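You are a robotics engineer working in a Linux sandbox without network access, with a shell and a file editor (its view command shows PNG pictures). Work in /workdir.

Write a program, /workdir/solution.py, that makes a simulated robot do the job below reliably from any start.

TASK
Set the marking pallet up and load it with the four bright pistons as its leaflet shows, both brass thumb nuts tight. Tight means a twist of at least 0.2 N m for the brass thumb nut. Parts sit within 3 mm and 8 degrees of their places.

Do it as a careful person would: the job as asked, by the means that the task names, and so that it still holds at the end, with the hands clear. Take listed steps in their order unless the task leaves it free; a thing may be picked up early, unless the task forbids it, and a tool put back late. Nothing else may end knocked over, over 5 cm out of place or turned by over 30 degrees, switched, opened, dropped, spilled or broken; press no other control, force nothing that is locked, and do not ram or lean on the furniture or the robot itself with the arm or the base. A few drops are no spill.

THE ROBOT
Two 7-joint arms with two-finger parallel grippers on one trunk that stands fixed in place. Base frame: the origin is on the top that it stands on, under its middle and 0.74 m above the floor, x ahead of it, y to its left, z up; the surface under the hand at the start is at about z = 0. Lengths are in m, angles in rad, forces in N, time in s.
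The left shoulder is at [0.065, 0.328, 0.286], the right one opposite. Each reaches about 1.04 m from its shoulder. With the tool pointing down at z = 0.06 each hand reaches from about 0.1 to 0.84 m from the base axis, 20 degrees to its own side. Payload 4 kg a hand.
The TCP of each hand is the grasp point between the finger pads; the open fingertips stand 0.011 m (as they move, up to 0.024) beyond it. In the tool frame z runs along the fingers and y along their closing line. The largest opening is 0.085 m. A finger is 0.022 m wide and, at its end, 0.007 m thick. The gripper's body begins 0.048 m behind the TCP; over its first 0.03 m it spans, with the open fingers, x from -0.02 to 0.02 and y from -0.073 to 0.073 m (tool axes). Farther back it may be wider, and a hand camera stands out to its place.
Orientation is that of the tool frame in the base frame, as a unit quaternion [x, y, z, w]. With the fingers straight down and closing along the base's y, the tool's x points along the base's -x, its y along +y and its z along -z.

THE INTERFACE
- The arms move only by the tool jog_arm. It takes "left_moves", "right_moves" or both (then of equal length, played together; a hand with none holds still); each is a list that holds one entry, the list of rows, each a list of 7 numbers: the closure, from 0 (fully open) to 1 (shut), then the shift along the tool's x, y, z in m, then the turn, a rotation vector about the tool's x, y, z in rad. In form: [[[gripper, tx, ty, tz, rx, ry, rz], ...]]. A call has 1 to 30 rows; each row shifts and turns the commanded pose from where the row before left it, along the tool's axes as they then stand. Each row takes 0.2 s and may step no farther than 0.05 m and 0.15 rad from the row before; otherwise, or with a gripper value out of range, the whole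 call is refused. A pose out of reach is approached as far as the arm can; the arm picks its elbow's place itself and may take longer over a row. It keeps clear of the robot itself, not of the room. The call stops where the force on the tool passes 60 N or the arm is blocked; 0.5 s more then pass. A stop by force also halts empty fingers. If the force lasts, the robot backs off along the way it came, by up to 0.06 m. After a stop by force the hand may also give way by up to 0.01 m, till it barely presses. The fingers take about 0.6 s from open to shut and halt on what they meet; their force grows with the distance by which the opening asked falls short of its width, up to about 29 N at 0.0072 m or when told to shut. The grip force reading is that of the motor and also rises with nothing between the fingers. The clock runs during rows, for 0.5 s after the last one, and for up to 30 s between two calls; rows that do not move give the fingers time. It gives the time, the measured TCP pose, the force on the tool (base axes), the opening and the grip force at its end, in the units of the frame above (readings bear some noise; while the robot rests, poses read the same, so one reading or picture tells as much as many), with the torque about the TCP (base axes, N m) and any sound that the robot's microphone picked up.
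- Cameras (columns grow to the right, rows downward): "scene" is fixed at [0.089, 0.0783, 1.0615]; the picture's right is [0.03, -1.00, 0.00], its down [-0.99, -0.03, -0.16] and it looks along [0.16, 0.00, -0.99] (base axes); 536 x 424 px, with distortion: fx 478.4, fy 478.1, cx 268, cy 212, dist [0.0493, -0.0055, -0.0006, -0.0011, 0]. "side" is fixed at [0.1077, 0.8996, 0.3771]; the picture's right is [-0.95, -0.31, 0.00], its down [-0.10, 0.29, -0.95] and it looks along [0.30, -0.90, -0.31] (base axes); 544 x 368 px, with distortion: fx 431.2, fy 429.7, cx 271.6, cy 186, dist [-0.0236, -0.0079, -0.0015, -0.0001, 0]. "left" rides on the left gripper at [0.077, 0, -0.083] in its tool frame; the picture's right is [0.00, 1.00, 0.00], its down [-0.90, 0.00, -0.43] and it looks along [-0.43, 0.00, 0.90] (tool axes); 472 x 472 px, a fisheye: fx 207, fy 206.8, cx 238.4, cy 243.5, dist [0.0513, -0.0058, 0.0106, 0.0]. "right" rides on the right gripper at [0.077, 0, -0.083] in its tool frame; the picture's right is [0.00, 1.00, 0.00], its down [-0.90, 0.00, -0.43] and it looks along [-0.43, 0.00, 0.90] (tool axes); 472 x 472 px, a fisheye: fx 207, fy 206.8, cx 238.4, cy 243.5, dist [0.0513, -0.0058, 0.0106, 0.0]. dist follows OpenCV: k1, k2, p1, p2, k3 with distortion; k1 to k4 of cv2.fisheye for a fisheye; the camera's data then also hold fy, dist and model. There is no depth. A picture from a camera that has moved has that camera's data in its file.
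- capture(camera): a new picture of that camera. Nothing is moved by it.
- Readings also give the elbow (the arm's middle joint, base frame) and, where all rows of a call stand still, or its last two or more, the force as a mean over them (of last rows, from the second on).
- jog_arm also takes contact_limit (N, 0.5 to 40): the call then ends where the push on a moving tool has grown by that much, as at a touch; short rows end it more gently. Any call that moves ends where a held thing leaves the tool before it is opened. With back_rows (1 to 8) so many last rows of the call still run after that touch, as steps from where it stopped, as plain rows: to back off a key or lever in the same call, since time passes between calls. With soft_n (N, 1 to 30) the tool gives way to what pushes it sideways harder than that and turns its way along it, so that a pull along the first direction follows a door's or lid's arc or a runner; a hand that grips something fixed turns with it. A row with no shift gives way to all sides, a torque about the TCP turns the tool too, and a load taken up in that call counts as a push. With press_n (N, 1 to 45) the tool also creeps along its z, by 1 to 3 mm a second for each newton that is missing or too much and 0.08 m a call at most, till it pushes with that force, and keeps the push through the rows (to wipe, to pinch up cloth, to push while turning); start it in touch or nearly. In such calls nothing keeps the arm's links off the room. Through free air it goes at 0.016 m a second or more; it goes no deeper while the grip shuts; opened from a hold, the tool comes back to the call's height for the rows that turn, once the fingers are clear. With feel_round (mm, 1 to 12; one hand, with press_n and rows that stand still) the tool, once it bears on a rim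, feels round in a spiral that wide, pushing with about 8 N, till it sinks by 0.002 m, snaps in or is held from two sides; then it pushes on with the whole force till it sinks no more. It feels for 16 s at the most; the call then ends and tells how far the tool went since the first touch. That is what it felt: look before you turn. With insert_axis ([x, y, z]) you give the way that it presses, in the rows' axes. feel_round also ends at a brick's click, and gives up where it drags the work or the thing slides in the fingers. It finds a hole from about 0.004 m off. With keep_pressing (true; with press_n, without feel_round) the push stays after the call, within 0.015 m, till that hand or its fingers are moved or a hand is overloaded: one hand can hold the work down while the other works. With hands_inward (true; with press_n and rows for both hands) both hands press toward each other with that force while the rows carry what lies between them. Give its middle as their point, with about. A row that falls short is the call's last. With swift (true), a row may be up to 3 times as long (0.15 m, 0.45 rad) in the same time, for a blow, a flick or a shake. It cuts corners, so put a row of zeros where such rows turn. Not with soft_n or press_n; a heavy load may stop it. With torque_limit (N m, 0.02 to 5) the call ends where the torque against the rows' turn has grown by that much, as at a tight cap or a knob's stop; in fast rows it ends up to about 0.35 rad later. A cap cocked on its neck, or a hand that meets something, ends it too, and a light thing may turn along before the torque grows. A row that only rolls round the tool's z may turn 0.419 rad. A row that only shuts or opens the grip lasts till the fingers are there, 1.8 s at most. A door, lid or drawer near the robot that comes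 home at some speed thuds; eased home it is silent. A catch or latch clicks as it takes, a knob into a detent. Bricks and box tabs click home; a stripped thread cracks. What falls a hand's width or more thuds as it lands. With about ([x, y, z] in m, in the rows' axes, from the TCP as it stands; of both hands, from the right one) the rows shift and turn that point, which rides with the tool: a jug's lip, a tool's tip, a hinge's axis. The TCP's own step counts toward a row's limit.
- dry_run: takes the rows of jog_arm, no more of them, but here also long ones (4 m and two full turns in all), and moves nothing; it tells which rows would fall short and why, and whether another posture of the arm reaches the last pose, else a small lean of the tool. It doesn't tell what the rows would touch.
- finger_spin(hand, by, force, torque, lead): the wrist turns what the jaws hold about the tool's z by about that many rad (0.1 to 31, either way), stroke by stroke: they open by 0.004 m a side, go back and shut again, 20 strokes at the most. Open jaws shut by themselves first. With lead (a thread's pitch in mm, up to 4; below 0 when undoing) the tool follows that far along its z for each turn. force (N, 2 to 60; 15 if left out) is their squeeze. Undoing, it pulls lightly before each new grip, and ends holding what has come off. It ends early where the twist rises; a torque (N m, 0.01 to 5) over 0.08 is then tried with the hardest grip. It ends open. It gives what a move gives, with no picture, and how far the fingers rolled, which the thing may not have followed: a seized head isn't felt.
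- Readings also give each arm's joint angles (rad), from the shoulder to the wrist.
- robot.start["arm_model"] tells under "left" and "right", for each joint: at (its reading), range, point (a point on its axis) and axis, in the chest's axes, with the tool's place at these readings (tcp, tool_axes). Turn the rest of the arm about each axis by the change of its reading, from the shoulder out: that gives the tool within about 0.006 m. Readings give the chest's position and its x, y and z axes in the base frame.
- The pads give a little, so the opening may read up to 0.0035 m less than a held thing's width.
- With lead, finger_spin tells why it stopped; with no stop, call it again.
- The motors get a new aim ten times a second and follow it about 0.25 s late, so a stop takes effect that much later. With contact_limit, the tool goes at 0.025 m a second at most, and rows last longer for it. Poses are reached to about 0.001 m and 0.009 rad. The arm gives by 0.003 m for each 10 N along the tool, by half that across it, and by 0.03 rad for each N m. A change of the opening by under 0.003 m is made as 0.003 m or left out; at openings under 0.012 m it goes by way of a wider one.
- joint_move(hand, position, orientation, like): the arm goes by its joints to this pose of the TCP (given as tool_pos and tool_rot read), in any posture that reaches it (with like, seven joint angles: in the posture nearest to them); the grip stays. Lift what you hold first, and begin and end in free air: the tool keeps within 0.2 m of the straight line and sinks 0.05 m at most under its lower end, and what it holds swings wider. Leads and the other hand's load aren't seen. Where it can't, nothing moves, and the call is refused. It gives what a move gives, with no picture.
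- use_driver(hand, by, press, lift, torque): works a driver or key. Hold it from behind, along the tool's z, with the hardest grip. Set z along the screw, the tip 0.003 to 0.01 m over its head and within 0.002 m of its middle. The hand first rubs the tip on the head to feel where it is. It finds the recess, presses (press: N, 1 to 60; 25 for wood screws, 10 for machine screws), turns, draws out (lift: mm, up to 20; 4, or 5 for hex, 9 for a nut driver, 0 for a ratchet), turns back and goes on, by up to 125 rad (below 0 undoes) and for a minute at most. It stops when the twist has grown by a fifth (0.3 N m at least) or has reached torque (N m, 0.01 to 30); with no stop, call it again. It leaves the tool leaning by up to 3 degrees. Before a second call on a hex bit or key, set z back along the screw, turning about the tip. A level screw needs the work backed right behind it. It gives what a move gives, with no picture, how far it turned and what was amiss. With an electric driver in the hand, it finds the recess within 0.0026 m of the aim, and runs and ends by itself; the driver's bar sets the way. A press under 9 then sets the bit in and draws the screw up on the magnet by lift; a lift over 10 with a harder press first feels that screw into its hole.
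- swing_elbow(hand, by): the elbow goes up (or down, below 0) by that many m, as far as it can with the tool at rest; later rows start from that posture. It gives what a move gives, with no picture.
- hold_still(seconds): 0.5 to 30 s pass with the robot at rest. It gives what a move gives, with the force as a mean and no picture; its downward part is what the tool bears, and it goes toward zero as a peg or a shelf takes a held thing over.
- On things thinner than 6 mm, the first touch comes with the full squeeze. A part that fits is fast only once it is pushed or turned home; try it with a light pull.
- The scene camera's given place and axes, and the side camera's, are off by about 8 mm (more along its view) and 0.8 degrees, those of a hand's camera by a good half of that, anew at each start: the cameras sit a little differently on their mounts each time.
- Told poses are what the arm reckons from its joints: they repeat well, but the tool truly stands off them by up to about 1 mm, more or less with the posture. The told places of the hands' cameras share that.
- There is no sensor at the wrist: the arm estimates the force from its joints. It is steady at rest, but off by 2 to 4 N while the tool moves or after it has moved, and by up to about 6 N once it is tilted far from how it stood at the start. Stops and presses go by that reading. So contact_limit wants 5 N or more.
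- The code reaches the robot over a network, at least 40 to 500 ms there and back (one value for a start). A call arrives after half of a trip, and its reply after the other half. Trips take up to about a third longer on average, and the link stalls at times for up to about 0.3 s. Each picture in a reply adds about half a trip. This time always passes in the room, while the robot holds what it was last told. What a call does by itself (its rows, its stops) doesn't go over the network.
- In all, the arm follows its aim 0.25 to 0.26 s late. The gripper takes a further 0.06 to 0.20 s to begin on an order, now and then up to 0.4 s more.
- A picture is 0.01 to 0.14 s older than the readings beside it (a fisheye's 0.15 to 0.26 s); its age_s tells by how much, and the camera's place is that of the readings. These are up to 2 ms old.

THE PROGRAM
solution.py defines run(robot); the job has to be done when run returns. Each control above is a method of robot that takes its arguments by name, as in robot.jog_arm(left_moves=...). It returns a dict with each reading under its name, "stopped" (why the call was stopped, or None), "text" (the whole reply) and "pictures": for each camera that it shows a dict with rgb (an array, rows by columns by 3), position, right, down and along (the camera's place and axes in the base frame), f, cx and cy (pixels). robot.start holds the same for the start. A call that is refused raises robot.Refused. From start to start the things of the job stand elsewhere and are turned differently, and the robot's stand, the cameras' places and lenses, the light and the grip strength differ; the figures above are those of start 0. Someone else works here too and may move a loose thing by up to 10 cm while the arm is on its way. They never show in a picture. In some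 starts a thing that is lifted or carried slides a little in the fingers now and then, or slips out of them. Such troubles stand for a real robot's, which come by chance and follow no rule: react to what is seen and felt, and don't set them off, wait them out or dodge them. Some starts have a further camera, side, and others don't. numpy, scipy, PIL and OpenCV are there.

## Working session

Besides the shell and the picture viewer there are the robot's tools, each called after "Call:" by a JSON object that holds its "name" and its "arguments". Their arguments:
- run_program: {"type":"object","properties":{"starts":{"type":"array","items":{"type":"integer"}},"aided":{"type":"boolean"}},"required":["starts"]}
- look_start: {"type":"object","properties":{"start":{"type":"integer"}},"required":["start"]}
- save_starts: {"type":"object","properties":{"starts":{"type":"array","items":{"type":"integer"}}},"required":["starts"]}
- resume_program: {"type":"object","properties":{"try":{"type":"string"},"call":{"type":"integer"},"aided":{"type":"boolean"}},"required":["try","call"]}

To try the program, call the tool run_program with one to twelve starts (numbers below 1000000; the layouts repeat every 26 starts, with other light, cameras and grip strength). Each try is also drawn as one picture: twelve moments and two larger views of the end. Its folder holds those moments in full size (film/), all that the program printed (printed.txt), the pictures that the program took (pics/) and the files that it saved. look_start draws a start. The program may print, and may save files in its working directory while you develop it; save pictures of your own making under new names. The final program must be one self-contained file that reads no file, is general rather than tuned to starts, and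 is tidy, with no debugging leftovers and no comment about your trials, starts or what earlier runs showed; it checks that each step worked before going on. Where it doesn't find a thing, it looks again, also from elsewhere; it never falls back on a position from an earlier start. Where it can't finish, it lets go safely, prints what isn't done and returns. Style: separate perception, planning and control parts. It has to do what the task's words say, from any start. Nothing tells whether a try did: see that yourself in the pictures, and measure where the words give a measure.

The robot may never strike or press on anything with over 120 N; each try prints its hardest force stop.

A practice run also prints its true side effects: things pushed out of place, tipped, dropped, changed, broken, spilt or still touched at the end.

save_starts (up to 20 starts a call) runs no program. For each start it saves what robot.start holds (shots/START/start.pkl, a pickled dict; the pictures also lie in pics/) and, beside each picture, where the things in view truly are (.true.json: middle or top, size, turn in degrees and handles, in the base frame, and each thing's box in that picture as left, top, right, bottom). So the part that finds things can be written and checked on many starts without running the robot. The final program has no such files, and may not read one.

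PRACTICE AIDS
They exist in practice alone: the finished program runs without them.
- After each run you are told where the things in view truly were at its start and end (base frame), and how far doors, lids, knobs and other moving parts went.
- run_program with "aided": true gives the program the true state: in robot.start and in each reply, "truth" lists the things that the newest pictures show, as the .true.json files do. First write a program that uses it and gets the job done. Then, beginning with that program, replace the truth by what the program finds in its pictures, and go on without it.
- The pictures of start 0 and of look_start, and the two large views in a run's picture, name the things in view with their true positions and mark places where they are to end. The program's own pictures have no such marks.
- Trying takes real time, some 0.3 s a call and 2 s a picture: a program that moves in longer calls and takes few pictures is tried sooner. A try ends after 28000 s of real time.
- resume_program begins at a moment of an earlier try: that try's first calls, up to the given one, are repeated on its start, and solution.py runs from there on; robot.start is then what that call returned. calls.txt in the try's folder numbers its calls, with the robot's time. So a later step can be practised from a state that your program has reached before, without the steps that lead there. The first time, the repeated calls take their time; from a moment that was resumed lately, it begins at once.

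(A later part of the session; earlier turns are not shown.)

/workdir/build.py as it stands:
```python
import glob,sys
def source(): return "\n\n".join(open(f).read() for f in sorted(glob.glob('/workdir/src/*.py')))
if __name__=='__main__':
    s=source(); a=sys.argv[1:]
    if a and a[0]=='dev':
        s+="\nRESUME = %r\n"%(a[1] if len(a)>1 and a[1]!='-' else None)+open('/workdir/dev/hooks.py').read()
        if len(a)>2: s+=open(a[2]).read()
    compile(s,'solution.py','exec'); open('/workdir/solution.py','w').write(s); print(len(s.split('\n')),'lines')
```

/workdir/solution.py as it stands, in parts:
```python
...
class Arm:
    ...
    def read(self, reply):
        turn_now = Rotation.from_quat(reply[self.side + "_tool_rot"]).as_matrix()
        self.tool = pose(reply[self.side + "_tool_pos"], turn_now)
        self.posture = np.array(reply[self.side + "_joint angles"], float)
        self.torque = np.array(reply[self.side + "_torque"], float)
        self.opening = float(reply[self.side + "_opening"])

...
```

```bash
cd /workdir; grep -A22 "== PICK index pin (134.9" runs/042_start211/printed.txt | cut -c1-130; python3 build.py; awk 'length>120' solution.py | wc -l; python3 -m pyflakes solution.py 2>&1 | head; python3 - <<'E'
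import ast,re,collections
src=open('/workdir/solution.py').read()
t=ast.parse(src)
words=collections.Counter(re.findall(r'[A-Za-z_][A-Za-z_0-9]*',src))
names=set()
for n in ast.walk(t):
    if isinstance(n,(ast.FunctionDef,ast.ClassDef)): names.add(n.name)
    if isinstance(n,ast.Name) and isinstance(n.ctx,ast.Store): names.add(n.id)
    if isinstance(n,ast.Attribute) and isinstance(n.ctx,ast.Store): names.add(n.attr)
    if isinstance(n,ast.arg): names.add(n.arg)
print([n for n in names if words[n]<2])
E
grep -n -i "start [0-9]\|trial\|earlier run\|debug\|TODO\|DEV\b\|open(\|truth" solution.py | head; wc solution.py
```

```text
== PICK index pin (134.9 959.6 16.0) yaw -0.1 tilt 0.0 sc 1.06 gr 0.60 S left cost 0.8 pitch 0 grip 0 goal 1.8s
  #158 l joint  [135.1 959.  115. ] e F[-1.2  0.1  0.3] op 22.8 t 332 
  #159 l jog_a  [134.5 959.9 113.9] e[-0.4  0.3 -0.3] F[-1.  -0.4  0.1] op 39.6 t 334 
  #160 capture
     focus index pin (135.1 959.3 16.0) yaw -1.2 tilt 0.0 sc 1.02 gr 0.93 S d [ 0.2 -0.2  0. ] r [ 0.   0.  -1.2]
  #161 l jog_a  [135.5 959.2 114. ] e[ 0.4 -0.1 -0.2] F[-0.6  0.   0.6] op 39.6 t 336 
  #162 l jog_a {'contact_limit': 9} [135.1 959.2  44.2] e[-0.  -0.1 -0. ] F[-0.2  0.8  0.3] op 39.6 t 339 
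  #163 capture
     focus index pin (135.1 959.5 16.0) yaw -3.3 tilt 0.0 sc 1.00 gr 0.64 S d [0.  0.1 0. ] r [ 0.  0. -2.]
  #164 l jog_a  [135.1 959.3  44.4] e[-0.  -0.   0.2] F[-0.2  0.8  0.3] op 13.9 t 341 
  #165 l jog_a  [135.5 959.2  78.3] e[ 0.4 -0.1  0.1] F[ 0.  -0.9 -0.2] op 13.9 t 342 
  #166 l jog_a  [135.1 894.2  79. ] e[-0.  -0.7  0.8] F[-0.9 -0.1  0. ] op 13.9 t 344 
  #167 l jog_a  [135.  894.7 109.1] e[-0.1 -0.2 -0.1] F[-0.5 -1.8 -1.3] op 13.9 t 345 
== PUT (313.7 511.9 24.0) yaw -35.9 tilt 0.0 cost 0.8
  #168 l joint  [313.8 511.3 164.4] e F[-0.4  0.  -1.5] op 13.9 t 348 
  #169 l jog_a  [313.6 511.5 164.4] e[-0.1 -0.2  0.2] F[-0.4  0.  -1.6] op 13.9 t 349 
  #170 capture
     held sup 0.75 n 45 shift [ 0.1 -0.2  0.9] rot [-0.  -0.4 -0. ]
     pallet sup 0.81 n 452 d [-0.4 -0.1  0.5] r [-0.  -0.   0.1]
  #171 l jog_a  [313.4 511.4 164.3] e[-0.3 -0.6  0.1] F[-0.7  0.5 -1.5] op 13.9 t 350 
  #172 l jog_a {'contact_limit': 12} [313.3 510.8  76.2] e[-0.4 -1.2  0.1] F[-0.8 -0.1 -0.9] op 13.9 t 354 
  #173 capture
     held sup 0.83 n 45 shift [ 0.2  0.  -0.2] rot [-0.1 -0.1  0. ]
3149 lines
0
python3.13: No module named pyflakes
['__add__', '__getitem__', '__len__', 'run']
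1935:            todo = np.nonzero(possible & (costs > swivel ** 2 + 0.25))[0]
1936:            if not len(todo):
1938:            q, good = self.chain.solve(tools[todo], swivel)
1941:                there, miss = self.chain.refine(q, goals[todo], 4)
1949:            better = good & (slack.min(axis=-1) > 0.04) & (room > 0.004) & (cost < costs[todo])
1950:            costs[todo[better]], found[:, todo[better]] = cost[better], chain[:, better]
2193:        todo = np.nonzero((lowest > 0.01) & (tilts > LEVELLEST))[0]
2194:        room = self.space.hand_room(tools[todo], body) if len(todo) else np.zeros(0)
2195:        todo, room = todo[room > LEAST_ROOM], room[room > LEAST_ROOM]
2196:        if len(todo):
  3148  19601 160858 solution.py
```

```bash
cd /workdir; cat src/00_head.py src/90_job.py src/75_scout.py src/70_arm.py
```

```text
"""Sets the marking pallet up and loads it as its leaflet shows.

The leaflet's order: spigots, index pins, pistons, key, spacer sleeves, mask plate, thumb nuts.
The file has four layers: models of the robot and the parts, perception, planning and control.
"""

import contextlib
import copy
import functools
import itertools
import math
from dataclasses import dataclass, field

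import cv2
import numpy as np
from scipy import ndimage
from scipy.sparse.csgraph import dijkstra
from scipy.spatial.transform import Rotation
# ======================================================================================
# Control: the job
# ======================================================================================


class Job:
    """Works through the leaflet's steps in their order."""

    def __init__(self, robot):
        self.scout = Scout(robot)
        self.handler, self.scene = Handler(self.scout), self.scout.scene

    def find(self, kind):
        """The loose parts of a kind, the surest first; looks round where something may have changed."""
        scene, scout = self.scene, self.scout
        changed, scene.changed = scene.changed, None
        if changed is not None and norm(changed[:2] - scene.pallet[:2, 3]) < 0.2:
            scout.inspect()
        if scene.missing(kind):
            scene.ground.searched[:] = False
            if changed is not None:
                scout.look_at(changed, 0.22)
            scout.search([kind], scene.middle() if changed is None else changed)
        least = FAIR if kind.model.colour in BRIGHT else np.inf
        parts = [part for part in scene.loose(kind) if part.trusted or part.score > (least if part.fallen else LIKELY)]
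        return sorted(parts, key=lambda part: (not part.trusted, part not in scene.strays(), -part.score))

    def advance(self, kind):
        """Brings one more part of a kind to its place, or nearer to it."""
        parts = self.find(kind)
        if self.scene.next_kind() is not kind:
            return
        if not parts:
            raise Fruitless(f"found no {kind.name}")
        part = parts[0]
        if kind in PISTONS:
            self.scout.find_bore(part)
        if self.scene.stud_under(part) is not None:
            self.handler.tighten(part)
        elif part in self.scene.loose(kind):
            self.handler.move(part)

    def work(self):
        """Each step gets some spare tries, and the pallet is inspected before the next one begins.

        Any failure only costs tries, for a fit or a plan that breaks down may well work from the next picture.
        """
        tries = {kind: 14 + 2 * len(kind.goals) for kind in STEPS}
        while (kind := self.scene.next_kind()) and tries[kind] > 0:
            tries[kind] -= 1
            try:
                self.advance(kind)
                if not self.scene.open_goals(kind):
                    self.scout.inspect()
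            except Exception as failure:
                print(failure)
                tries[kind] -= 3 * isinstance(failure, Fruitless)
                self.free_hands()

    def free_hands(self):
        for arm in self.scout.rig.arms:
            if arm.kind:
                    self.handler.put_aside(arm)

    def finish(self):
        """Lets go, takes the hands away and reports."""
        self.free_hands()
        for arm in self.scout.rig.arms:
            if arm.rest is not None:
                with contextlib.suppress(Trouble):
                    self.scout.park(arm)
        undone = [f"{len(goals)} x {kind.name}" for kind in STEPS if (goals := self.scene.open_goals(kind))]
        print("Not done: " + ", ".join(undone) if undone else "The pallet is set up and loaded; both nuts are tight.")


def run(robot):
    job = Job(robot)
    try:
        job.scout.survey()
        job.work()
    except Exception as failure:
        print(failure)
    job.finish()
# ======================================================================================
# Control: getting about and looking
# ======================================================================================

CALIBRATION_VIEWS = ((0.36, 0, 0, (0, 0)), (0.25, -70, 0, (0, 22)), (0.19, -150, 0, (-12, 0)),
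                     (0.25, 0, -15, (10, 0)), (0.25, 70, 0, (0, -22)))
INSPECTION_VIEWS = ((0.24, 0, 0, (0, 24)), (0.24, 0, 0, (0, -24)))
PLAIN_BORE = 0.6


class Scout:
    """Takes the arms through free space, and keeps the scene up to date from their cameras."""

    def __init__(self, robot):
        self.rig, self.scene = Rig(robot), Scene()
        self.cameras = list(robot.start["pictures"])
        self.first_views = [self.rig.view(picture) for picture in robot.start["pictures"].values()]
        self.arm = None

    def planner(self, arm, but=None):
        other = self.rig.other(arm)
        solid = self.scene.obstacles(but) + self.rig.stand + other.solid(other.rest)
        return Planner(arm.chain, solid, arm.posture)

    def reach(self, arm, posture):
        """Takes an arm to a posture by a free route; tells whether it got there."""
        for _ in range(3):
            solid = self.scene.obstacles() + self.rig.stand + self.rig.other(arm).solid()
            route = Space(arm.chain, solid).route(arm.posture, posture, arm.balls())
            if route is not None and arm.follow(route):
                return True
            self.check_load(arm)
            if arm.tool[2, 3] < 2 * CARRY_HEIGHT:
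                arm.rise(0.03, step=0.005, contact_limit=12)
            elif route is None:
                break
        return False

    def go(self, arm, posture):
        if not self.reach(arm, posture):
            raise Trouble("found no way for the arm")
        self.check_load(arm)

    def check_load(self, arm):
        if arm.has_lost_load():
            kind, arm.kind = arm.kind, None
            self.scene.expect_change(arm.tool[:3, 3], kind)
            raise Trouble(f"the {kind.name} slipped out of the fingers")

    def park(self, arm):
        if travel(arm.posture, arm.rest) > 0.1:
            self.go(arm, arm.rest)

    def employ(self, arm):
        """Clears the way for one arm, and measures its camera if that is still to do."""
        self.park(self.rig.other(arm))
        if arm.mount is None:
            self.calibrate(arm)
        self.arm = arm

    def view_from(self, arm, point, distance, **wishes):
        """A picture of a point, or None if the arm can't get where it would show it."""
        posture = self.planner(arm).vantage(point, distance, **wishes)
        if posture is None or not self.reach(arm, posture):
            return None
        arm.set_opening(FULL_OPENING)
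        return self.rig.look(arm)

    def look_at(self, point, distance, focus=None, **wishes):
        view = self.view_from(self.arm, point, distance, **wishes)
        if view:
            self.scene.update(view, focus if focus and self.scene.in_sight(view, focus) else None)

    def find_bore(self, piston):
        """Looks at a standing piston from the sides, first where its pin bore seems to be, till that shows plainly."""
        facing = self.arm.facing(piston.middle)
        for side in facing + np.radians([45, -45, 90, 0, 70]):
            if piston.bore >= PLAIN_BORE or piston.fallen or piston not in self.scene.parts:
                return
            side = yaw_of(piston.frame) + np.pi / 2 if piston.bore > 0 else side
            turns = {sign: wrap(side - sign * math.radians(70) - facing, np.pi) for sign in (-1, 1)}
            sign = min(turns, key=lambda sign: abs(turns[sign]))
            self.look_at(piston.middle, 0.2, piston, yaw=facing + turns[sign], bearing=np.radians([-20, sign * 45]))

    def pallet_views(self, arm, layout, offset=0.0):
        """Pictures of the pallet from distances, yaws, pitches and bearings; yaw 0 faces away from the arm."""
        centre = self.scene.pallet[:3, 3]
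        views = [self.view_from(arm, centre, distance, yaw=arm.facing(centre) + offset + math.radians(yaw),
                                pitch=math.radians(pitch), bearing=np.radians(bearing))
                 for distance, yaw, pitch, bearing in layout]
        return [view for view in views if view]

    def calibrate(self, arm):
        """Measures a hand's camera on the pallet, and the pallet with it."""
        scene = self.scene
        for offset in (0.0, 0.5, -0.5):
            views = self.pallet_views(arm, CALIBRATION_VIEWS, offset)
            if len(views) < 3:
                continue
            pallet = scene.pallet if scene.views else levelled(find_pallet(views[0]).frame)
            mount, fit = calibrate([(view, view.blockers + scene.solids()) for view in views], pallet)
            if fit.support > 0.7:
                break
        else:
            raise Trouble(f"the {arm.side} hand's camera could not be measured")
        arm.mount = mount
        scene.set_pallet(fit.frame)
        for view in views:
            view.trust = 1
        if not scene.views:
            scene.read_layout(self.first_views + views)
        for view in views:
            scene.update(view)

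    def find_layout(self):
        """Finds the pallet; where the arms may hide it, they are drawn up and aside for another look."""
        self.scene.read_layout(self.first_views)
        for _ in range(2):
            if self.scene.pallet is None:
                for arm in self.rig.arms:
                    arm.jog(shifted(arm.aim, [0, math.copysign(0.1, arm.chain.shoulder[1]), 0.04]), contact_limit=12)
                self.first_views = [self.rig.capture(camera) for camera in self.cameras]
                self.scene.read_layout(self.first_views)
        if self.scene.pallet is None:
            raise Trouble("found no pallet")

    def survey(self):
        """Finds the pallet, the kit board and all the parts."""
        scene = self.scene
        self.find_layout()
        for arm in self.rig.arms:
            arm.rest = rest_posture(arm.chain, scene.obstacles() + self.rig.stand)
        self.employ(min(self.rig.arms, key=lambda arm: -arm.chain.shoulder[1] * scene.middle()[1]))
        if scene.kit is not None:
            for along in (0.1, -0.06):
                self.look_at(scene.kit[:3, 3] + along * X, 0.26)
        self.search(STEPS, scene.middle())

    def search(self, kinds, near):
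        """Follows hints and looks over the bench, from a point outward, till none of some kinds is missing."""
        scene, spots, checked = self.scene, self.scene.ground.spots, []
        wanted = (scene.obstacles()[1:].distance(spots + 0.03 * Z) > 0) & (self.rig.stand.distance(spots) > 0.01)
        wanted &= (spots[..., 1] < scene.bench_end) & (spots[..., 1] > scene.bench_end - WORK_LENGTH + 0.05)
        while missing := [kind for kind in kinds if scene.missing(kind)]:
            hints = [hint for hint in scene.hints(missing, near) if all(norm(hint[0] - p) > 0.04 for p in checked)]
            if hints:
                point, part = hints[0]
                checked.append(point)
                self.look_at(point, 0.17, part)
            elif (spot := scene.ground.next_search(wanted, near)) is not None:
                self.look_at(spot, 0.27)
            else:
                return

    def inspect(self):
        """Looks at the pallet from two sides, and checks that what was seated still is."""
        square = wrap(yaw_of(self.scene.pallet) + np.pi / 2 - self.arm.facing(self.scene.pallet[:3, 3]), np.pi)
        views = self.pallet_views(self.arm, INSPECTION_VIEWS, square)
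        for view in views:
            self.scene.follow_pallet(view)
        self.scene.check_seated(views)
        for view in views:
            self.scene.update(view)
# ======================================================================================
# Control: the arms
# ======================================================================================

LEG, SHORT_LEG = 1.1, 0.09


class Trouble(Exception):
    """A step did not go as planned; it may go better when tried again."""


class Fruitless(Trouble):
    """A long effort came to nothing; it is worth only a few more tries."""


class Arm:
    """One arm's readings and moves, and what it holds."""

    def __init__(self, rig, side, start):
        self.rig, self.side = rig, side
        self.chain = Chain(start["arm_model"][side], start["chest position"])
        self.read(start)
        self.aim, self.closure = self.tool, 0.0
        self.mount = self.rest = self.kind = self.grip = self.hold = self.gripped = None

    def read(self, reply):
        turn_now = Rotation.from_quat(reply[self.side + "_tool_rot"]).as_matrix()
        self.tool = pose(reply[self.side + "_tool_pos"], turn_now)
        self.posture = np.array(reply[self.side + "_joint angles"], float)
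        self.torque = np.array(reply[self.side + "_torque"], float)
        self.opening = float(reply[self.side + "_opening"])

    def solid(self, posture=None):
        if posture is None:
            return arm_solid(self.chain, self.posture) + (hand_solid(self.opening) + fittings()).moved(self.tool)
        hand = hand_solid(FULL_OPENING) + fittings()
        return arm_solid(self.chain, posture) + hand.moved(self.chain.tool(posture))

    def facing(self, point):
        """The yaw that points from this arm's base to a point."""
        return math.atan2(*(point - self.chain.shoulder)[1::-1])

    def load(self):
        return self.kind.model.solid.moved(self.hold) if self.kind else Solid()

    def balls(self):
        """The hand and its load, with room for the load to sway between the pads."""
        return np.vstack([hand_balls(round(self.opening, 3), 0.012), self.load().balls(0.008) + [0, 0, 0, 0.007]])

    def has_lost_load(self):
        width = self.grip.width if self.kind else 0.0
        return self.opening < min(width - 0.004, 0.6 * width + 0.01)

    def play(self, rows, **options):
        """Plays rows of shifts and turns; gives why they were stopped, if they were."""
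        for first in range(0, len(rows), 30):
            moves = [[[self.closure, *map(float, row)] for row in rows[first:first + 30]]]
            reply = self.rig.call("jog_arm", **{self.side + "_moves": moves}, **options)
            if reply["stopped"] or "commanded pose" in reply["text"] or "press_n" in options:
                self.aim = self.tool
                return reply["stopped"] or "the pose was not reached"
        return None

    def jog(self, goal, step=0.03, spin=0.12, pause=0, **options):
        """Goes straight to a pose; gives why it was stopped, if it was."""
        distance, angle = gap(self.aim, goal)
        way = between(self.aim, goal, np.linspace(0, 1, 2 + int(max(distance / step, angle / spin))))
        rows = [(*move[:3, 3], *rotvec(move[:3, :3])) for move in inverse(way[:-1]) @ way[1:]]
        start, self.aim = self.aim, goal
        stopped = self.play(rows + [np.zeros(6)] * pause, **options)
        if stopped and "row's line" in stopped and distance > MM:
            self.aim = between(start, goal, (self.tool - start)[:3, 3] @ (goal - start)[:3, 3] / distance ** 2)
        return stopped

    def rise(self, height, **options):
        stopped = self.jog(shifted(self.aim, height * Z), **options)
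        if height > 0.02 and gap(self.aim, self.tool)[0] > 1.4 * MM:
            self.aim = self.tool
        return stopped

    def set_opening(self, opening):
        self.closure = float(np.clip(1 - opening / FULL_OPENING, 0, 1))
        self.play([np.zeros(6)])

    def follow(self, route):
        """Goes by the joints from posture to posture; tells whether it got there."""
        for posture in route:
            legs = 1 + int(np.abs(posture - self.posture)[:6].max() / LEG)
            if not all(self.move_joints(leg) for leg in np.linspace(self.posture, posture, legs + 1)[1:]):
                return False
        return True

    def move_joints(self, posture, splits=4):
        """One straight move of the joints. If it is refused it is made in halves, and the last bit by rows."""
        tool = self.chain.tool(posture)
        try:
            stopped = self.rig.call(
                "joint_move", hand=self.side, position=tool[:3, 3].tolist(), like=posture.tolist(),
                orientation=Rotation.from_matrix(tool[:3, :3]).as_quat().tolist())["stopped"]
            self.aim = self.tool if stopped else tool
        except Trouble:
            if travel(posture, self.posture) > SHORT_LEG:
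                halves = ((self.posture + posture) / 2, posture)
                return splits > 0 and all(self.move_joints(half, splits - 1) for half in halves)
            stopped = self.jog(tool, step=0.01, contact_limit=12)
        elbows = self.chain.joints(np.array([posture, self.posture]))[1]
        return not stopped and norm(elbows[0] - elbows[1]) < 0.07 and gap(self.tool, tool)[0] < 0.012

    def feel_for_hole(self, force, radius):
        """Presses the held part straight down and feels round till it sinks."""
        self.play([np.zeros(6)] * 2, press_n=force, feel_round=radius / MM, insert_axis=(-self.tool[2, :3]).tolist())

    def spin(self, angle, torque, pitch):
        """Screws what lies between the fingers on; tells whether it came to a stop."""
        reply = self.rig.call("finger_spin", hand=self.side, by=angle, force=15, torque=torque, lead=pitch)
        self.aim, self.closure = self.tool, 1 - self.opening / FULL_OPENING
        return "twist" in reply["text"]

    def make_room_to_roll(self, angle):
        """Rolls the open hand back if its last joint is too near its limit to roll on by an angle."""
        if self.posture[6] + angle > self.chain.high[6] - 0.1:
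            self.jog(self.aim @ flat_pose(0, 0, 0, -angle))


class Rig:
    """The robot: passes calls on, keeps the arms' readings and takes pictures."""

    def __init__(self, robot):
        self.robot = robot
        self.arms = [Arm(self, side, robot.start) for side in ("left", "right")]
        self.stand = stand_solid([arm.chain for arm in self.arms])

    def call(self, name, **arguments):
        try:
            reply = getattr(self.robot, name)(**arguments)
        except self.robot.Refused as refusal:
            raise Trouble(f"the robot refused {name}: {refusal}") from refusal
        for arm in self.arms:
            arm.read(reply)
        return reply

    def other(self, arm):
        return next(other for other in self.arms if other is not arm)

    def view(self, picture):
        body = self.stand + joined(arm.solid() for arm in self.arms)
        return View(picture, body[body.distances(np.array(picture["position"], float)) > 0.012])

    def capture(self, camera):
        return self.view(self.robot.capture(camera=camera)["pictures"][camera])

    def look(self, arm):
        view = self.capture(arm.side)
        if arm.mount is not None:
            view.frame, view.trust = view.told @ arm.mount, 1
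        return view
```

Call:
{"name": "run_program", "arguments": {"starts": [301,302,303,304,305,306]}}

```text
start 301: the program ran to its end; ended at 1490 s after 582 calls; force stops 0; side effects: none; picture: runs/043_start301/film.png
truly, at the start (base frame, m): marking pallet middle [0.409, 0.346, 0.045], turned 6.0 degrees; blue spigot middle [0.1, 0.456, 0.017], turned -162.0 degrees; index pin middle [0.243, 0.453, 0.016], turned 34.0 degrees; wide bright piston middle [0.27, 0.167, 0.023], turned -7.0 degrees; red spigot middle [0.573, 0.64, 0.018], turned 121.0 degrees; index pin middle [0.38, 0.72, 0.016], turned 162.0 degrees; narrow bright piston middle [0.152, 0.029, 0.02], turned -33.0 degrees; red spigot middle [0.26, 0.715, 0.02], turned -104.0 degrees; index pin middle [0.401, 0.482, 0.016], turned 148.0 degrees; narrow bright piston middle [0.195, 0.325, 0.02], turned -118.0 degrees; blue spigot middle [0.11, 0.672, 0.017], turned -67.0 degrees; index pin middle [0.262, 0.317, 0.016], turned 107.0 degrees; wide bright piston middle [0.16, 0.146, 0.023], turned 99.0 degrees; spacer sleeve middle [0.438, 0.67, 0.046], turned -90.0 degrees; spacer sleeve middle [0.438, 0.622, 0.046], turned -90.0 degrees; mask plate middle [0.428, 0.1, 0.013], turned -87.0 degrees
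truly, at the end (base frame, m): marking pallet middle [0.409, 0.346, 0.045], turned 6.0 degrees; blue spigot middle [0.443, 0.402, 0.025], turned -175.0 degrees; index pin middle [0.377, 0.26, 0.024], turned -64.0 degrees; wide bright piston middle [0.373, 0.301, 0.047], turned 7.0 degrees; red spigot middle [0.454, 0.296, 0.029], turned 7.0 degrees; index pin middle [0.361, 0.423, 0.024], turned -169.0 degrees; narrow bright piston middle [0.365, 0.381, 0.051], turned -173.0 degrees; red spigot middle [0.364, 0.396, 0.029], turned -175.0 degrees; index pin middle [0.441, 0.431, 0.024], turned 154.0 degrees; narrow bright piston middle [0.452, 0.309, 0.051], turned -173.0 degrees; blue spigot middle [0.374, 0.29, 0.025], turned 6.0 degrees; index pin middle [0.457, 0.268, 0.024], turned -172.0 degrees; wide bright piston middle [0.444, 0.389, 0.047], turned 5.0 degrees; spacer sleeve middle [0.496, 0.355, 0.044], turned -128.0 degrees; spacer sleeve middle [0.321, 0.337, 0.044], turned -39.0 degrees; mask plate middle [0.409, 0.345, 0.083], turned -174.0 degrees
the blue spigot slipped out of the fingers
the blue spigot is not where it was seen
the blue spigot is not where it was seen
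the blue spigot slipped out of the fingers
the blue spigot slipped out of the fingers
the blue spigot is in its place already
The pallet is set up and loaded; both nuts are tight.

start 302: the program ran to its end; ended at 1577 s after 527 calls; force stops 0; side effects: none; picture: runs/043_start302/film.png
truly, at the start (base frame, m): marking pallet middle [0.35, 0.153, 0.045], turned -172.0 degrees; blue spigot middle [0.142, 0.424, 0.017], turned -10.0 degrees; index pin middle [0.611, 0.468, 0.016], turned -95.0 degrees; wide bright piston middle [0.154, 0.228, 0.023], turned 26.0 degrees; red spigot middle [0.257, 0.36, 0.031], turned -1.0 degrees; index pin middle [0.165, 0.295, 0.016], turned 158.0 degrees; narrow bright piston middle [0.175, -0.057, 0.02], turned 61.0 degrees; red spigot middle [0.328, 0.456, 0.031], turned -1.0 degrees; index pin middle [0.158, 0.159, 0.016], turned 14.0 degrees; narrow bright piston middle [0.249, -0.081, 0.02], turned 91.0 degrees; blue spigot middle [0.258, 0.458, 0.027], turned 1.0 degrees; index pin middle [0.606, 0.411, 0.016], turned 48.0 degrees; wide bright piston middle [0.142, 0.086, 0.023], turned -165.0 degrees; spacer sleeve middle [0.442, 0.479, 0.046], turned -91.0 degrees; spacer sleeve middle [0.441, 0.431, 0.046], turned -91.0 degrees; mask plate middle [0.398, -0.146, 0.013], turned -94.0 degrees
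truly, at the end (base frame, m): marking pallet middle [0.35, 0.153, 0.045], turned -172.0 degrees; blue spigot middle [0.318, 0.096, 0.025], turned 9.0 degrees; index pin middle [0.3, 0.229, 0.024], turned 18.0 degrees; wide bright piston middle [0.316, 0.109, 0.047], turned 12.0 degrees; red spigot middle [0.303, 0.201, 0.029], turned -172.0 degrees; index pin middle [0.378, 0.239, 0.024], turned -137.0 degrees; narrow bright piston middle [0.396, 0.118, 0.051], turned 6.0 degrees; red spigot middle [0.397, 0.104, 0.029], turned 8.0 degrees; index pin middle [0.322, 0.067, 0.024], turned -23.0 degrees; narrow bright piston middle [0.306, 0.188, 0.051], turned 7.0 degrees; blue spigot middle [0.383, 0.21, 0.025], turned -170.0 degrees; index pin middle [0.401, 0.077, 0.024], turned -109.0 degrees; wide bright piston middle [0.385, 0.198, 0.047], turned -167.0 degrees; spacer sleeve middle [0.263, 0.142, 0.044], turned -98.0 degrees; spacer sleeve middle [0.438, 0.165, 0.044], turned -127.0 degrees; mask plate middle [0.351, 0.153, 0.083], turned -172.0 degrees
The pallet is set up and loaded; both nuts are tight.

start 303: the program ran to its end; ended at 1506 s after 573 calls; force stops 0; side effects: none; picture: runs/043_start303/film.png
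truly, at the start (base frame, m): marking pallet middle [0.352, 0.058, 0.045], turned -88.0 degrees; blue spigot middle [0.256, 0.426, 0.016], turned 111.0 degrees; index pin middle [0.179, 0.119, 0.016], turned 155.0 degrees; wide bright piston middle [0.292, -0.191, 0.023], turned -122.0 degrees; red spigot middle [0.255, 0.249, 0.031], turned 0.0 degrees; index pin middle [0.424, 0.428, 0.016], turned -127.0 degrees; narrow bright piston middle [0.168, -0.009, 0.02], turned -28.0 degrees; red spigot middle [0.113, 0.117, 0.018], turned -16.0 degrees; index pin middle [0.162, 0.198, 0.016], turned 119.0 degrees; narrow bright piston middle [0.191, -0.27, 0.02], turned -58.0 degrees; blue spigot middle [0.325, 0.251, 0.027], turned 0.0 degrees; index pin middle [0.493, -0.031, 0.016], turned 171.0 degrees; wide bright piston middle [0.071, -0.099, 0.023], turned 90.0 degrees; spacer sleeve middle [0.438, 0.37, 0.046], turned -90.0 degrees; spacer sleeve middle [0.438, 0.322, 0.046], turned -90.0 degrees; mask plate middle [0.426, -0.19, 0.013], turned -93.0 degrees
truly, at the end (base frame, m): marking pallet middle [0.352, 0.058, 0.045], turned -88.0 degrees; blue spigot middle [0.406, 0.02, 0.025], turned 92.0 degrees; index pin middle [0.271, 0.014, 0.024], turned 52.0 degrees; wide bright piston middle [0.394, 0.019, 0.047], turned -87.0 degrees; red spigot middle [0.405, 0.1, 0.029], turned 94.0 degrees; index pin middle [0.433, 0.101, 0.024], turned 128.0 degrees; narrow bright piston middle [0.39, 0.099, 0.051], turned -82.0 degrees; red spigot middle [0.3, 0.015, 0.029], turned -88.0 degrees; index pin middle [0.269, 0.095, 0.024], turned 39.0 degrees; narrow bright piston middle [0.314, 0.015, 0.051], turned -87.0 degrees; blue spigot middle [0.298, 0.096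, 0.025], turned -88.0 degrees; index pin middle [0.435, 0.021, 0.024], turned 67.0 degrees; wide bright piston middle [0.311, 0.096, 0.047], turned 91.0 degrees; spacer sleeve middle [0.349, 0.145, 0.044], turned -175.0 degrees; spacer sleeve middle [0.356, -0.03, 0.044], turned -151.0 degrees; mask plate middle [0.352, 0.057, 0.083], turned -88.0 degrees
the index pin slipped out of the fingers
the wide piston slipped out of the fingers
the spacer sleeve slipped out of the fingers
The pallet is set up and loaded; both nuts are tight.

start 304: the program ran to its end; ended at 1633 s after 553 calls; force stops 0; side effects: none; picture: runs/043_start304/film.png
truly, at the start (base frame, m): marking pallet middle [0.345, 0.06, 0.045], turned -90.0 degrees; blue spigot middle [0.204, 0.256, 0.021], turned 31.0 degrees; index pin middle [0.492, 0.1, 0.016], turned -96.0 degrees; wide bright piston middle [0.036, -0.166, 0.023], turned -165.0 degrees; red spigot middle [0.122, 0.124, 0.018], turned 53.0 degrees; index pin middle [0.128, 0.289, 0.016], turned 159.0 degrees; narrow bright piston middle [0.489, -0.018, 0.02], turned 172.0 degrees; red spigot middle [0.309, 0.422, 0.021], turned -136.0 degrees; index pin middle [0.405, 0.421, 0.016], turned 139.0 degrees; narrow bright piston middle [0.145, -0.048, 0.02], turned 102.0 degrees; blue spigot middle [0.325, 0.251, 0.027], turned 0.0 degrees; index pin middle [0.48, 0.063, 0.016], turned 60.0 degrees; wide bright piston middle [0.269, -0.126, 0.023], turned 148.0 degrees; spacer sleeve middle [0.438, 0.37, 0.046], turned -90.0 degrees; spacer sleeve middle [0.438, 0.322, 0.046], turned -90.0 degrees; mask plate middle [0.457, -0.178, 0.013], turned -90.0 degrees
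truly, at the end (base frame, m): marking pallet middle [0.345, 0.06, 0.045], turned -90.0 degrees; blue spigot middle [0.397, 0.02, 0.025], turned 91.0 degrees; index pin middle [0.426, 0.02, 0.024], turned -171.0 degrees; wide bright piston middle [0.305, 0.1, 0.047], turned -86.0 degrees; red spigot middle [0.29, 0.02, 0.029], turned -90.0 degrees; index pin middle [0.427, 0.1, 0.024], turned -126.0 degrees; narrow bright piston middle [0.385, 0.1, 0.051], turned 90.0 degrees; red spigot middle [0.399, 0.099, 0.029], turned 90.0 degrees; index pin middle [0.263, 0.099, 0.024], turned 52.0 degrees; narrow bright piston middle [0.305, 0.02, 0.051], turned 90.0 degrees; blue spigot middle [0.293, 0.1, 0.025], turned -88.0 degrees; index pin middle [0.263, 0.02, 0.024], turned 45.0 degrees; wide bright piston middle [0.384, 0.019, 0.047], turned 91.0 degrees; spacer sleeve middle [0.345, 0.148, 0.044], turned -120.0 degrees; spacer sleeve middle [0.345, -0.028, 0.044], turned -164.0 degrees; mask plate middle [0.345, 0.06, 0.083], turned -90.0 degrees
The pallet is set up and loaded; both nuts are tight.

start 305: the program ran to its end; ended at 1562 s after 557 calls; force stops 0; side effects: none; picture: runs/043_start305/film.png
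truly, at the start (base frame, m): marking pallet middle [0.345, 0.36, 0.045], turned -90.0 degrees; blue spigot middle [0.104, 0.664, 0.017], turned 44.0 degrees; index pin middle [0.198, 0.587, 0.007], turned -87.0 degrees; wide bright piston middle [0.182, 0.334, 0.023], turned 152.0 degrees; red spigot middle [0.197, 0.501, 0.018], turned -170.0 degrees; index pin middle [0.385, 0.72, 0.016], turned -171.0 degrees; narrow bright piston middle [0.103, 0.157, 0.02], turned 13.0 degrees; red spigot middle [0.325, 0.646, 0.031], turned 0.0 degrees; index pin middle [0.181, 0.398, 0.016], turned -27.0 degrees; narrow bright piston middle [0.158, 0.25, 0.02], turned -89.0 degrees; blue spigot middle [0.325, 0.551, 0.027], turned 0.0 degrees; index pin middle [0.626, 0.609, 0.016], turned -139.0 degrees; wide bright piston middle [0.258, 0.19, 0.023], turned -161.0 degrees; spacer sleeve middle [0.438, 0.67, 0.046], turned -90.0 degrees; spacer sleeve middle [0.438, 0.622, 0.046], turned -90.0 degrees; mask plate middle [0.448, 0.115, 0.013], turned -87.0 degrees
truly, at the end (base frame, m): marking pallet middle [0.345, 0.36, 0.045], turned -90.0 degrees; blue spigot middle [0.292, 0.4, 0.025], turned -91.0 degrees; index pin middle [0.263, 0.32, 0.024], turned -33.0 degrees; wide bright piston middle [0.384, 0.319, 0.047], turned 90.0 degrees; red spigot middle [0.399, 0.4, 0.029], turned 91.0 degrees; index pin middle [0.263, 0.4, 0.024], turned -82.0 degrees; narrow bright piston middle [0.305, 0.319, 0.051], turned 93.0 degrees; red spigot middle [0.291, 0.32, 0.029], turned -90.0 degrees; index pin middle [0.427, 0.32, 0.024], turned -28.0 degrees; narrow bright piston middle [0.385, 0.4, 0.051], turned -89.0 degrees; blue spigot middle [0.397, 0.319, 0.025],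 turned 90.0 degrees; index pin middle [0.427, 0.4, 0.024], turned 146.0 degrees; wide bright piston middle [0.305, 0.4, 0.047], turned -91.0 degrees; spacer sleeve middle [0.345, 0.447, 0.044], turned -106.0 degrees; spacer sleeve middle [0.344, 0.272, 0.044], turned -166.0 degrees; mask plate middle [0.345, 0.36, 0.083], turned -90.0 degrees
the index pin is not where it was seen
the index pin is not where it was seen
the thumb nut is not where it was seen
The pallet is set up and loaded; both nuts are tight.

start 306: the program ran to its end; ended at 1329 s after 537 calls; force stops 0; side effects: none; picture: runs/043_start306/film.png
truly, at the start (base frame, m): marking pallet middle [0.359, 0.058, 0.045], turned -91.0 degrees; blue spigot middle [0.208, 0.368, 0.027], turned 1.0 degrees; index pin middle [0.663, 0.36, 0.016], turned 7.0 degrees; wide bright piston middle [0.278, -0.153, 0.023], turned -80.0 degrees; red spigot middle [0.164, 0.288, 0.028], turned 93.0 degrees; index pin middle [0.576, 0.329, 0.016], turned -39.0 degrees; narrow bright piston middle [0.098, -0.027, 0.02], turned 165.0 degrees; red spigot middle [0.278, 0.367, 0.031], turned 1.0 degrees; index pin middle [0.596, 0.293, 0.016], turned -86.0 degrees; narrow bright piston middle [0.207, -0.024, 0.02], turned 65.0 degrees; blue spigot middle [0.197, 0.12, 0.017], turned -30.0 degrees; index pin middle [0.495, -0.052, 0.016], turned -179.0 degrees; wide bright piston middle [0.226, -0.238, 0.023], turned -174.0 degrees; spacer sleeve middle [0.39, 0.393, 0.046], turned -89.0 degrees; spacer sleeve middle [0.391, 0.345, 0.046], turned -89.0 degrees; mask plate middle [0.426, -0.241, 0.013], turned -84.0 degrees
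truly, at the end (base frame, m): marking pallet middle [0.359, 0.058, 0.045], turned -91.0 degrees; blue spigot middle [0.307, 0.098, 0.025], turned -90.0 degrees; index pin middle [0.276, 0.019, 0.024], turned -9.0 degrees; wide bright piston middle [0.398, 0.017, 0.047], turned -93.0 degrees; red spigot middle [0.304, 0.019, 0.029], turned -90.0 degrees; index pin middle [0.277, 0.099, 0.024], turned -115.0 degrees; narrow bright piston middle [0.399, 0.097, 0.051], turned 88.0 degrees; red spigot middle [0.413, 0.097, 0.029], turned 90.0 degrees; index pin middle [0.441, 0.097, 0.024], turned -177.0 degrees; narrow bright piston middle [0.318, 0.019, 0.051], turned 88.0 degrees; blue spigot middle [0.41, 0.017, 0.025], turned 89.0 degrees; index pin middle [0.44, 0.016, 0.024], turned -68.0 degrees; wide bright piston middle [0.319, 0.098, 0.047], turned 87.0 degrees; spacer sleeve middle [0.359, 0.146, 0.044], turned -120.0 degrees; spacer sleeve middle [0.357, -0.03, 0.044], turned 180.0 degrees; mask plate middle [0.359, 0.058, 0.083], turned -91.0 degrees
The pallet is set up and loaded; both nuts are tight.
```

```bash
cd /workdir; cp solution.py tmp/solution_043.py; cp -r src tmp/src_043; ls runs/043_start303 runs/043_start303/film; ls runs/043_start303/pics | tail -5; grep -n "def bore_angle" -B2 -A48 src/55_detect.py; grep -n "bore" src/*.py | grep -v 55_detect
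```

```text
runs/043_start303:
calls.txt
film
film.png
pics
printed.txt
solution.py

runs/043_start303/film:
00_0s.png
01_74s.png
02_128s.png
03_189s.png
04_270s.png
05_335s.png
06_464s.png
07_575s.png
08_805s.png
09_1173s.png
10_1352s.png
11_1506s.png
616_left.png
619_left.json
619_left.png
622_left.json
622_left.png
200-
201-
202:def bore_angle(kind, frame, sights):
203-    """The turn about a piston's axis that lays its pin bore on the darkest spot of its side."""
204-    mark = kind.model.marks[-1]
205-    centre = mark.points.mean(axis=0)
206-    rim = (mark.points - centre)[np.abs(mark.points - centre)[:, 2] < 4 * MM]
207-    inside, beside = centre + np.vstack([0.6 * rim, 0.25 * rim]), centre + rim * [1.45, 1, 1]
208-    angles = np.radians(np.arange(0, 360, 2.0))
209-    turned_frames = frame @ pose(matrix=turn(Z, angles))
210-    evidence = np.zeros(len(angles))
211-    for view, blockers in sights:
212-        points = [apply(turned_frames, p) for p in (inside, beside)]
213-        dark, light = (view.sample(view.layer("shade"), view.project(p)).mean(axis=1) for p in points)
214-        middles = points[0].mean(axis=1)
215-        facing = np.sum(unit(view.eye - middles) * turned_frames[:, :3, 1], axis=1)
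216-        clear = (view.sees(points[1]) & (blockers.entry(view.eye, points[1]) > 1)).all(axis=1)
217-        size = np.clip(facing * 5 * MM / view.pixel_size(middles) - 0.5, 0, 3)
218-        evidence += clear * size * (np.minimum(dark - light, 1.2) - 0.25)
219-    evidence = ndimage.gaussian_filter1d(evidence.reshape(2, -1).sum(axis=0), 1.5, mode="wrap")
220-    return wrap(angles[np.argmax(evidence)], np.pi), evidence.max()
221-
222-
223-def lettering(frame, view, blockers):
224-    """How much more mottled the key's visible face is at its top, where the lettering is, than at its foot."""
225-    side = math.copysign(3, (view.eye - frame[:3, 3]) @ frame[:3, 1])
226-    heights = np.arange(14) + np.array([[3], [22.5]])
227-    points = apply(frame, np.stack(np.broadcast_arrays(np.arange(-8, 9), side, heights[..., None]), axis=-1) * MM)
228-    clear = view.sees(points) & (blockers.grown(MM).entry(view.eye, points) > 1)
229-    pale = np.log(view.sample(view.layer("rgb"), view.project(points))[..., 0] + 4)
230-    steps, known = np.abs(np.diff(pale)), clear[..., 1:] & clear[..., :-1]
231-    foot, top = np.sum(steps * known, axis=(1, 2)) / (np.sum(known, axis=(1, 2)) + 1)
232-    return (top - foot) * known.mean(axis=(1, 2)).min()
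src/30_parts.py:166:    bores = [Mark(14 * scale, (0, side * 24 * scale, 19.5 * scale), normal=side * Y) for side in (-1, 1)]
src/30_parts.py:167:    model = Model([("silver", crown), (None, body)], [bowl] + bores)
src/58_scene.py:184:        """Settles what a part's outline leaves open: where a piston's bore points, which end of the key is its top."""
src/58_scene.py:194:            angle, part.bore = bore_angle(part.kind, part.frame, sights)
src/58_scene.py:195:            part.frame = part.frame @ flat_pose(0, 0, 0, angle * (part.bore > 0))
src/65_planner.py:66:    bore_hidden = np.abs(np.cos(yaws)) * (kind in PISTONS and not part.fallen)
src/65_planner.py:68:            1.5 * bore_hidden + 50 * rolls ** 2)
src/75_scout.py:74:    def find_bore(self, piston):
src/75_scout.py:75:        """Looks at a standing piston from the sides, first where its pin bore seems to be, till that shows plainly."""
src/75_scout.py:78:            if piston.bore >= PLAIN_BORE or piston.fallen or piston not in self.scene.parts:
src/75_scout.py:80:            side = yaw_of(piston.frame) + np.pi / 2 if piston.bore > 0 else side
src/80_handler.py:52:        A fallen piston is always stood up first, so that its bore can be found.
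src/90_job.py:37:            self.scout.find_bore(part)
```

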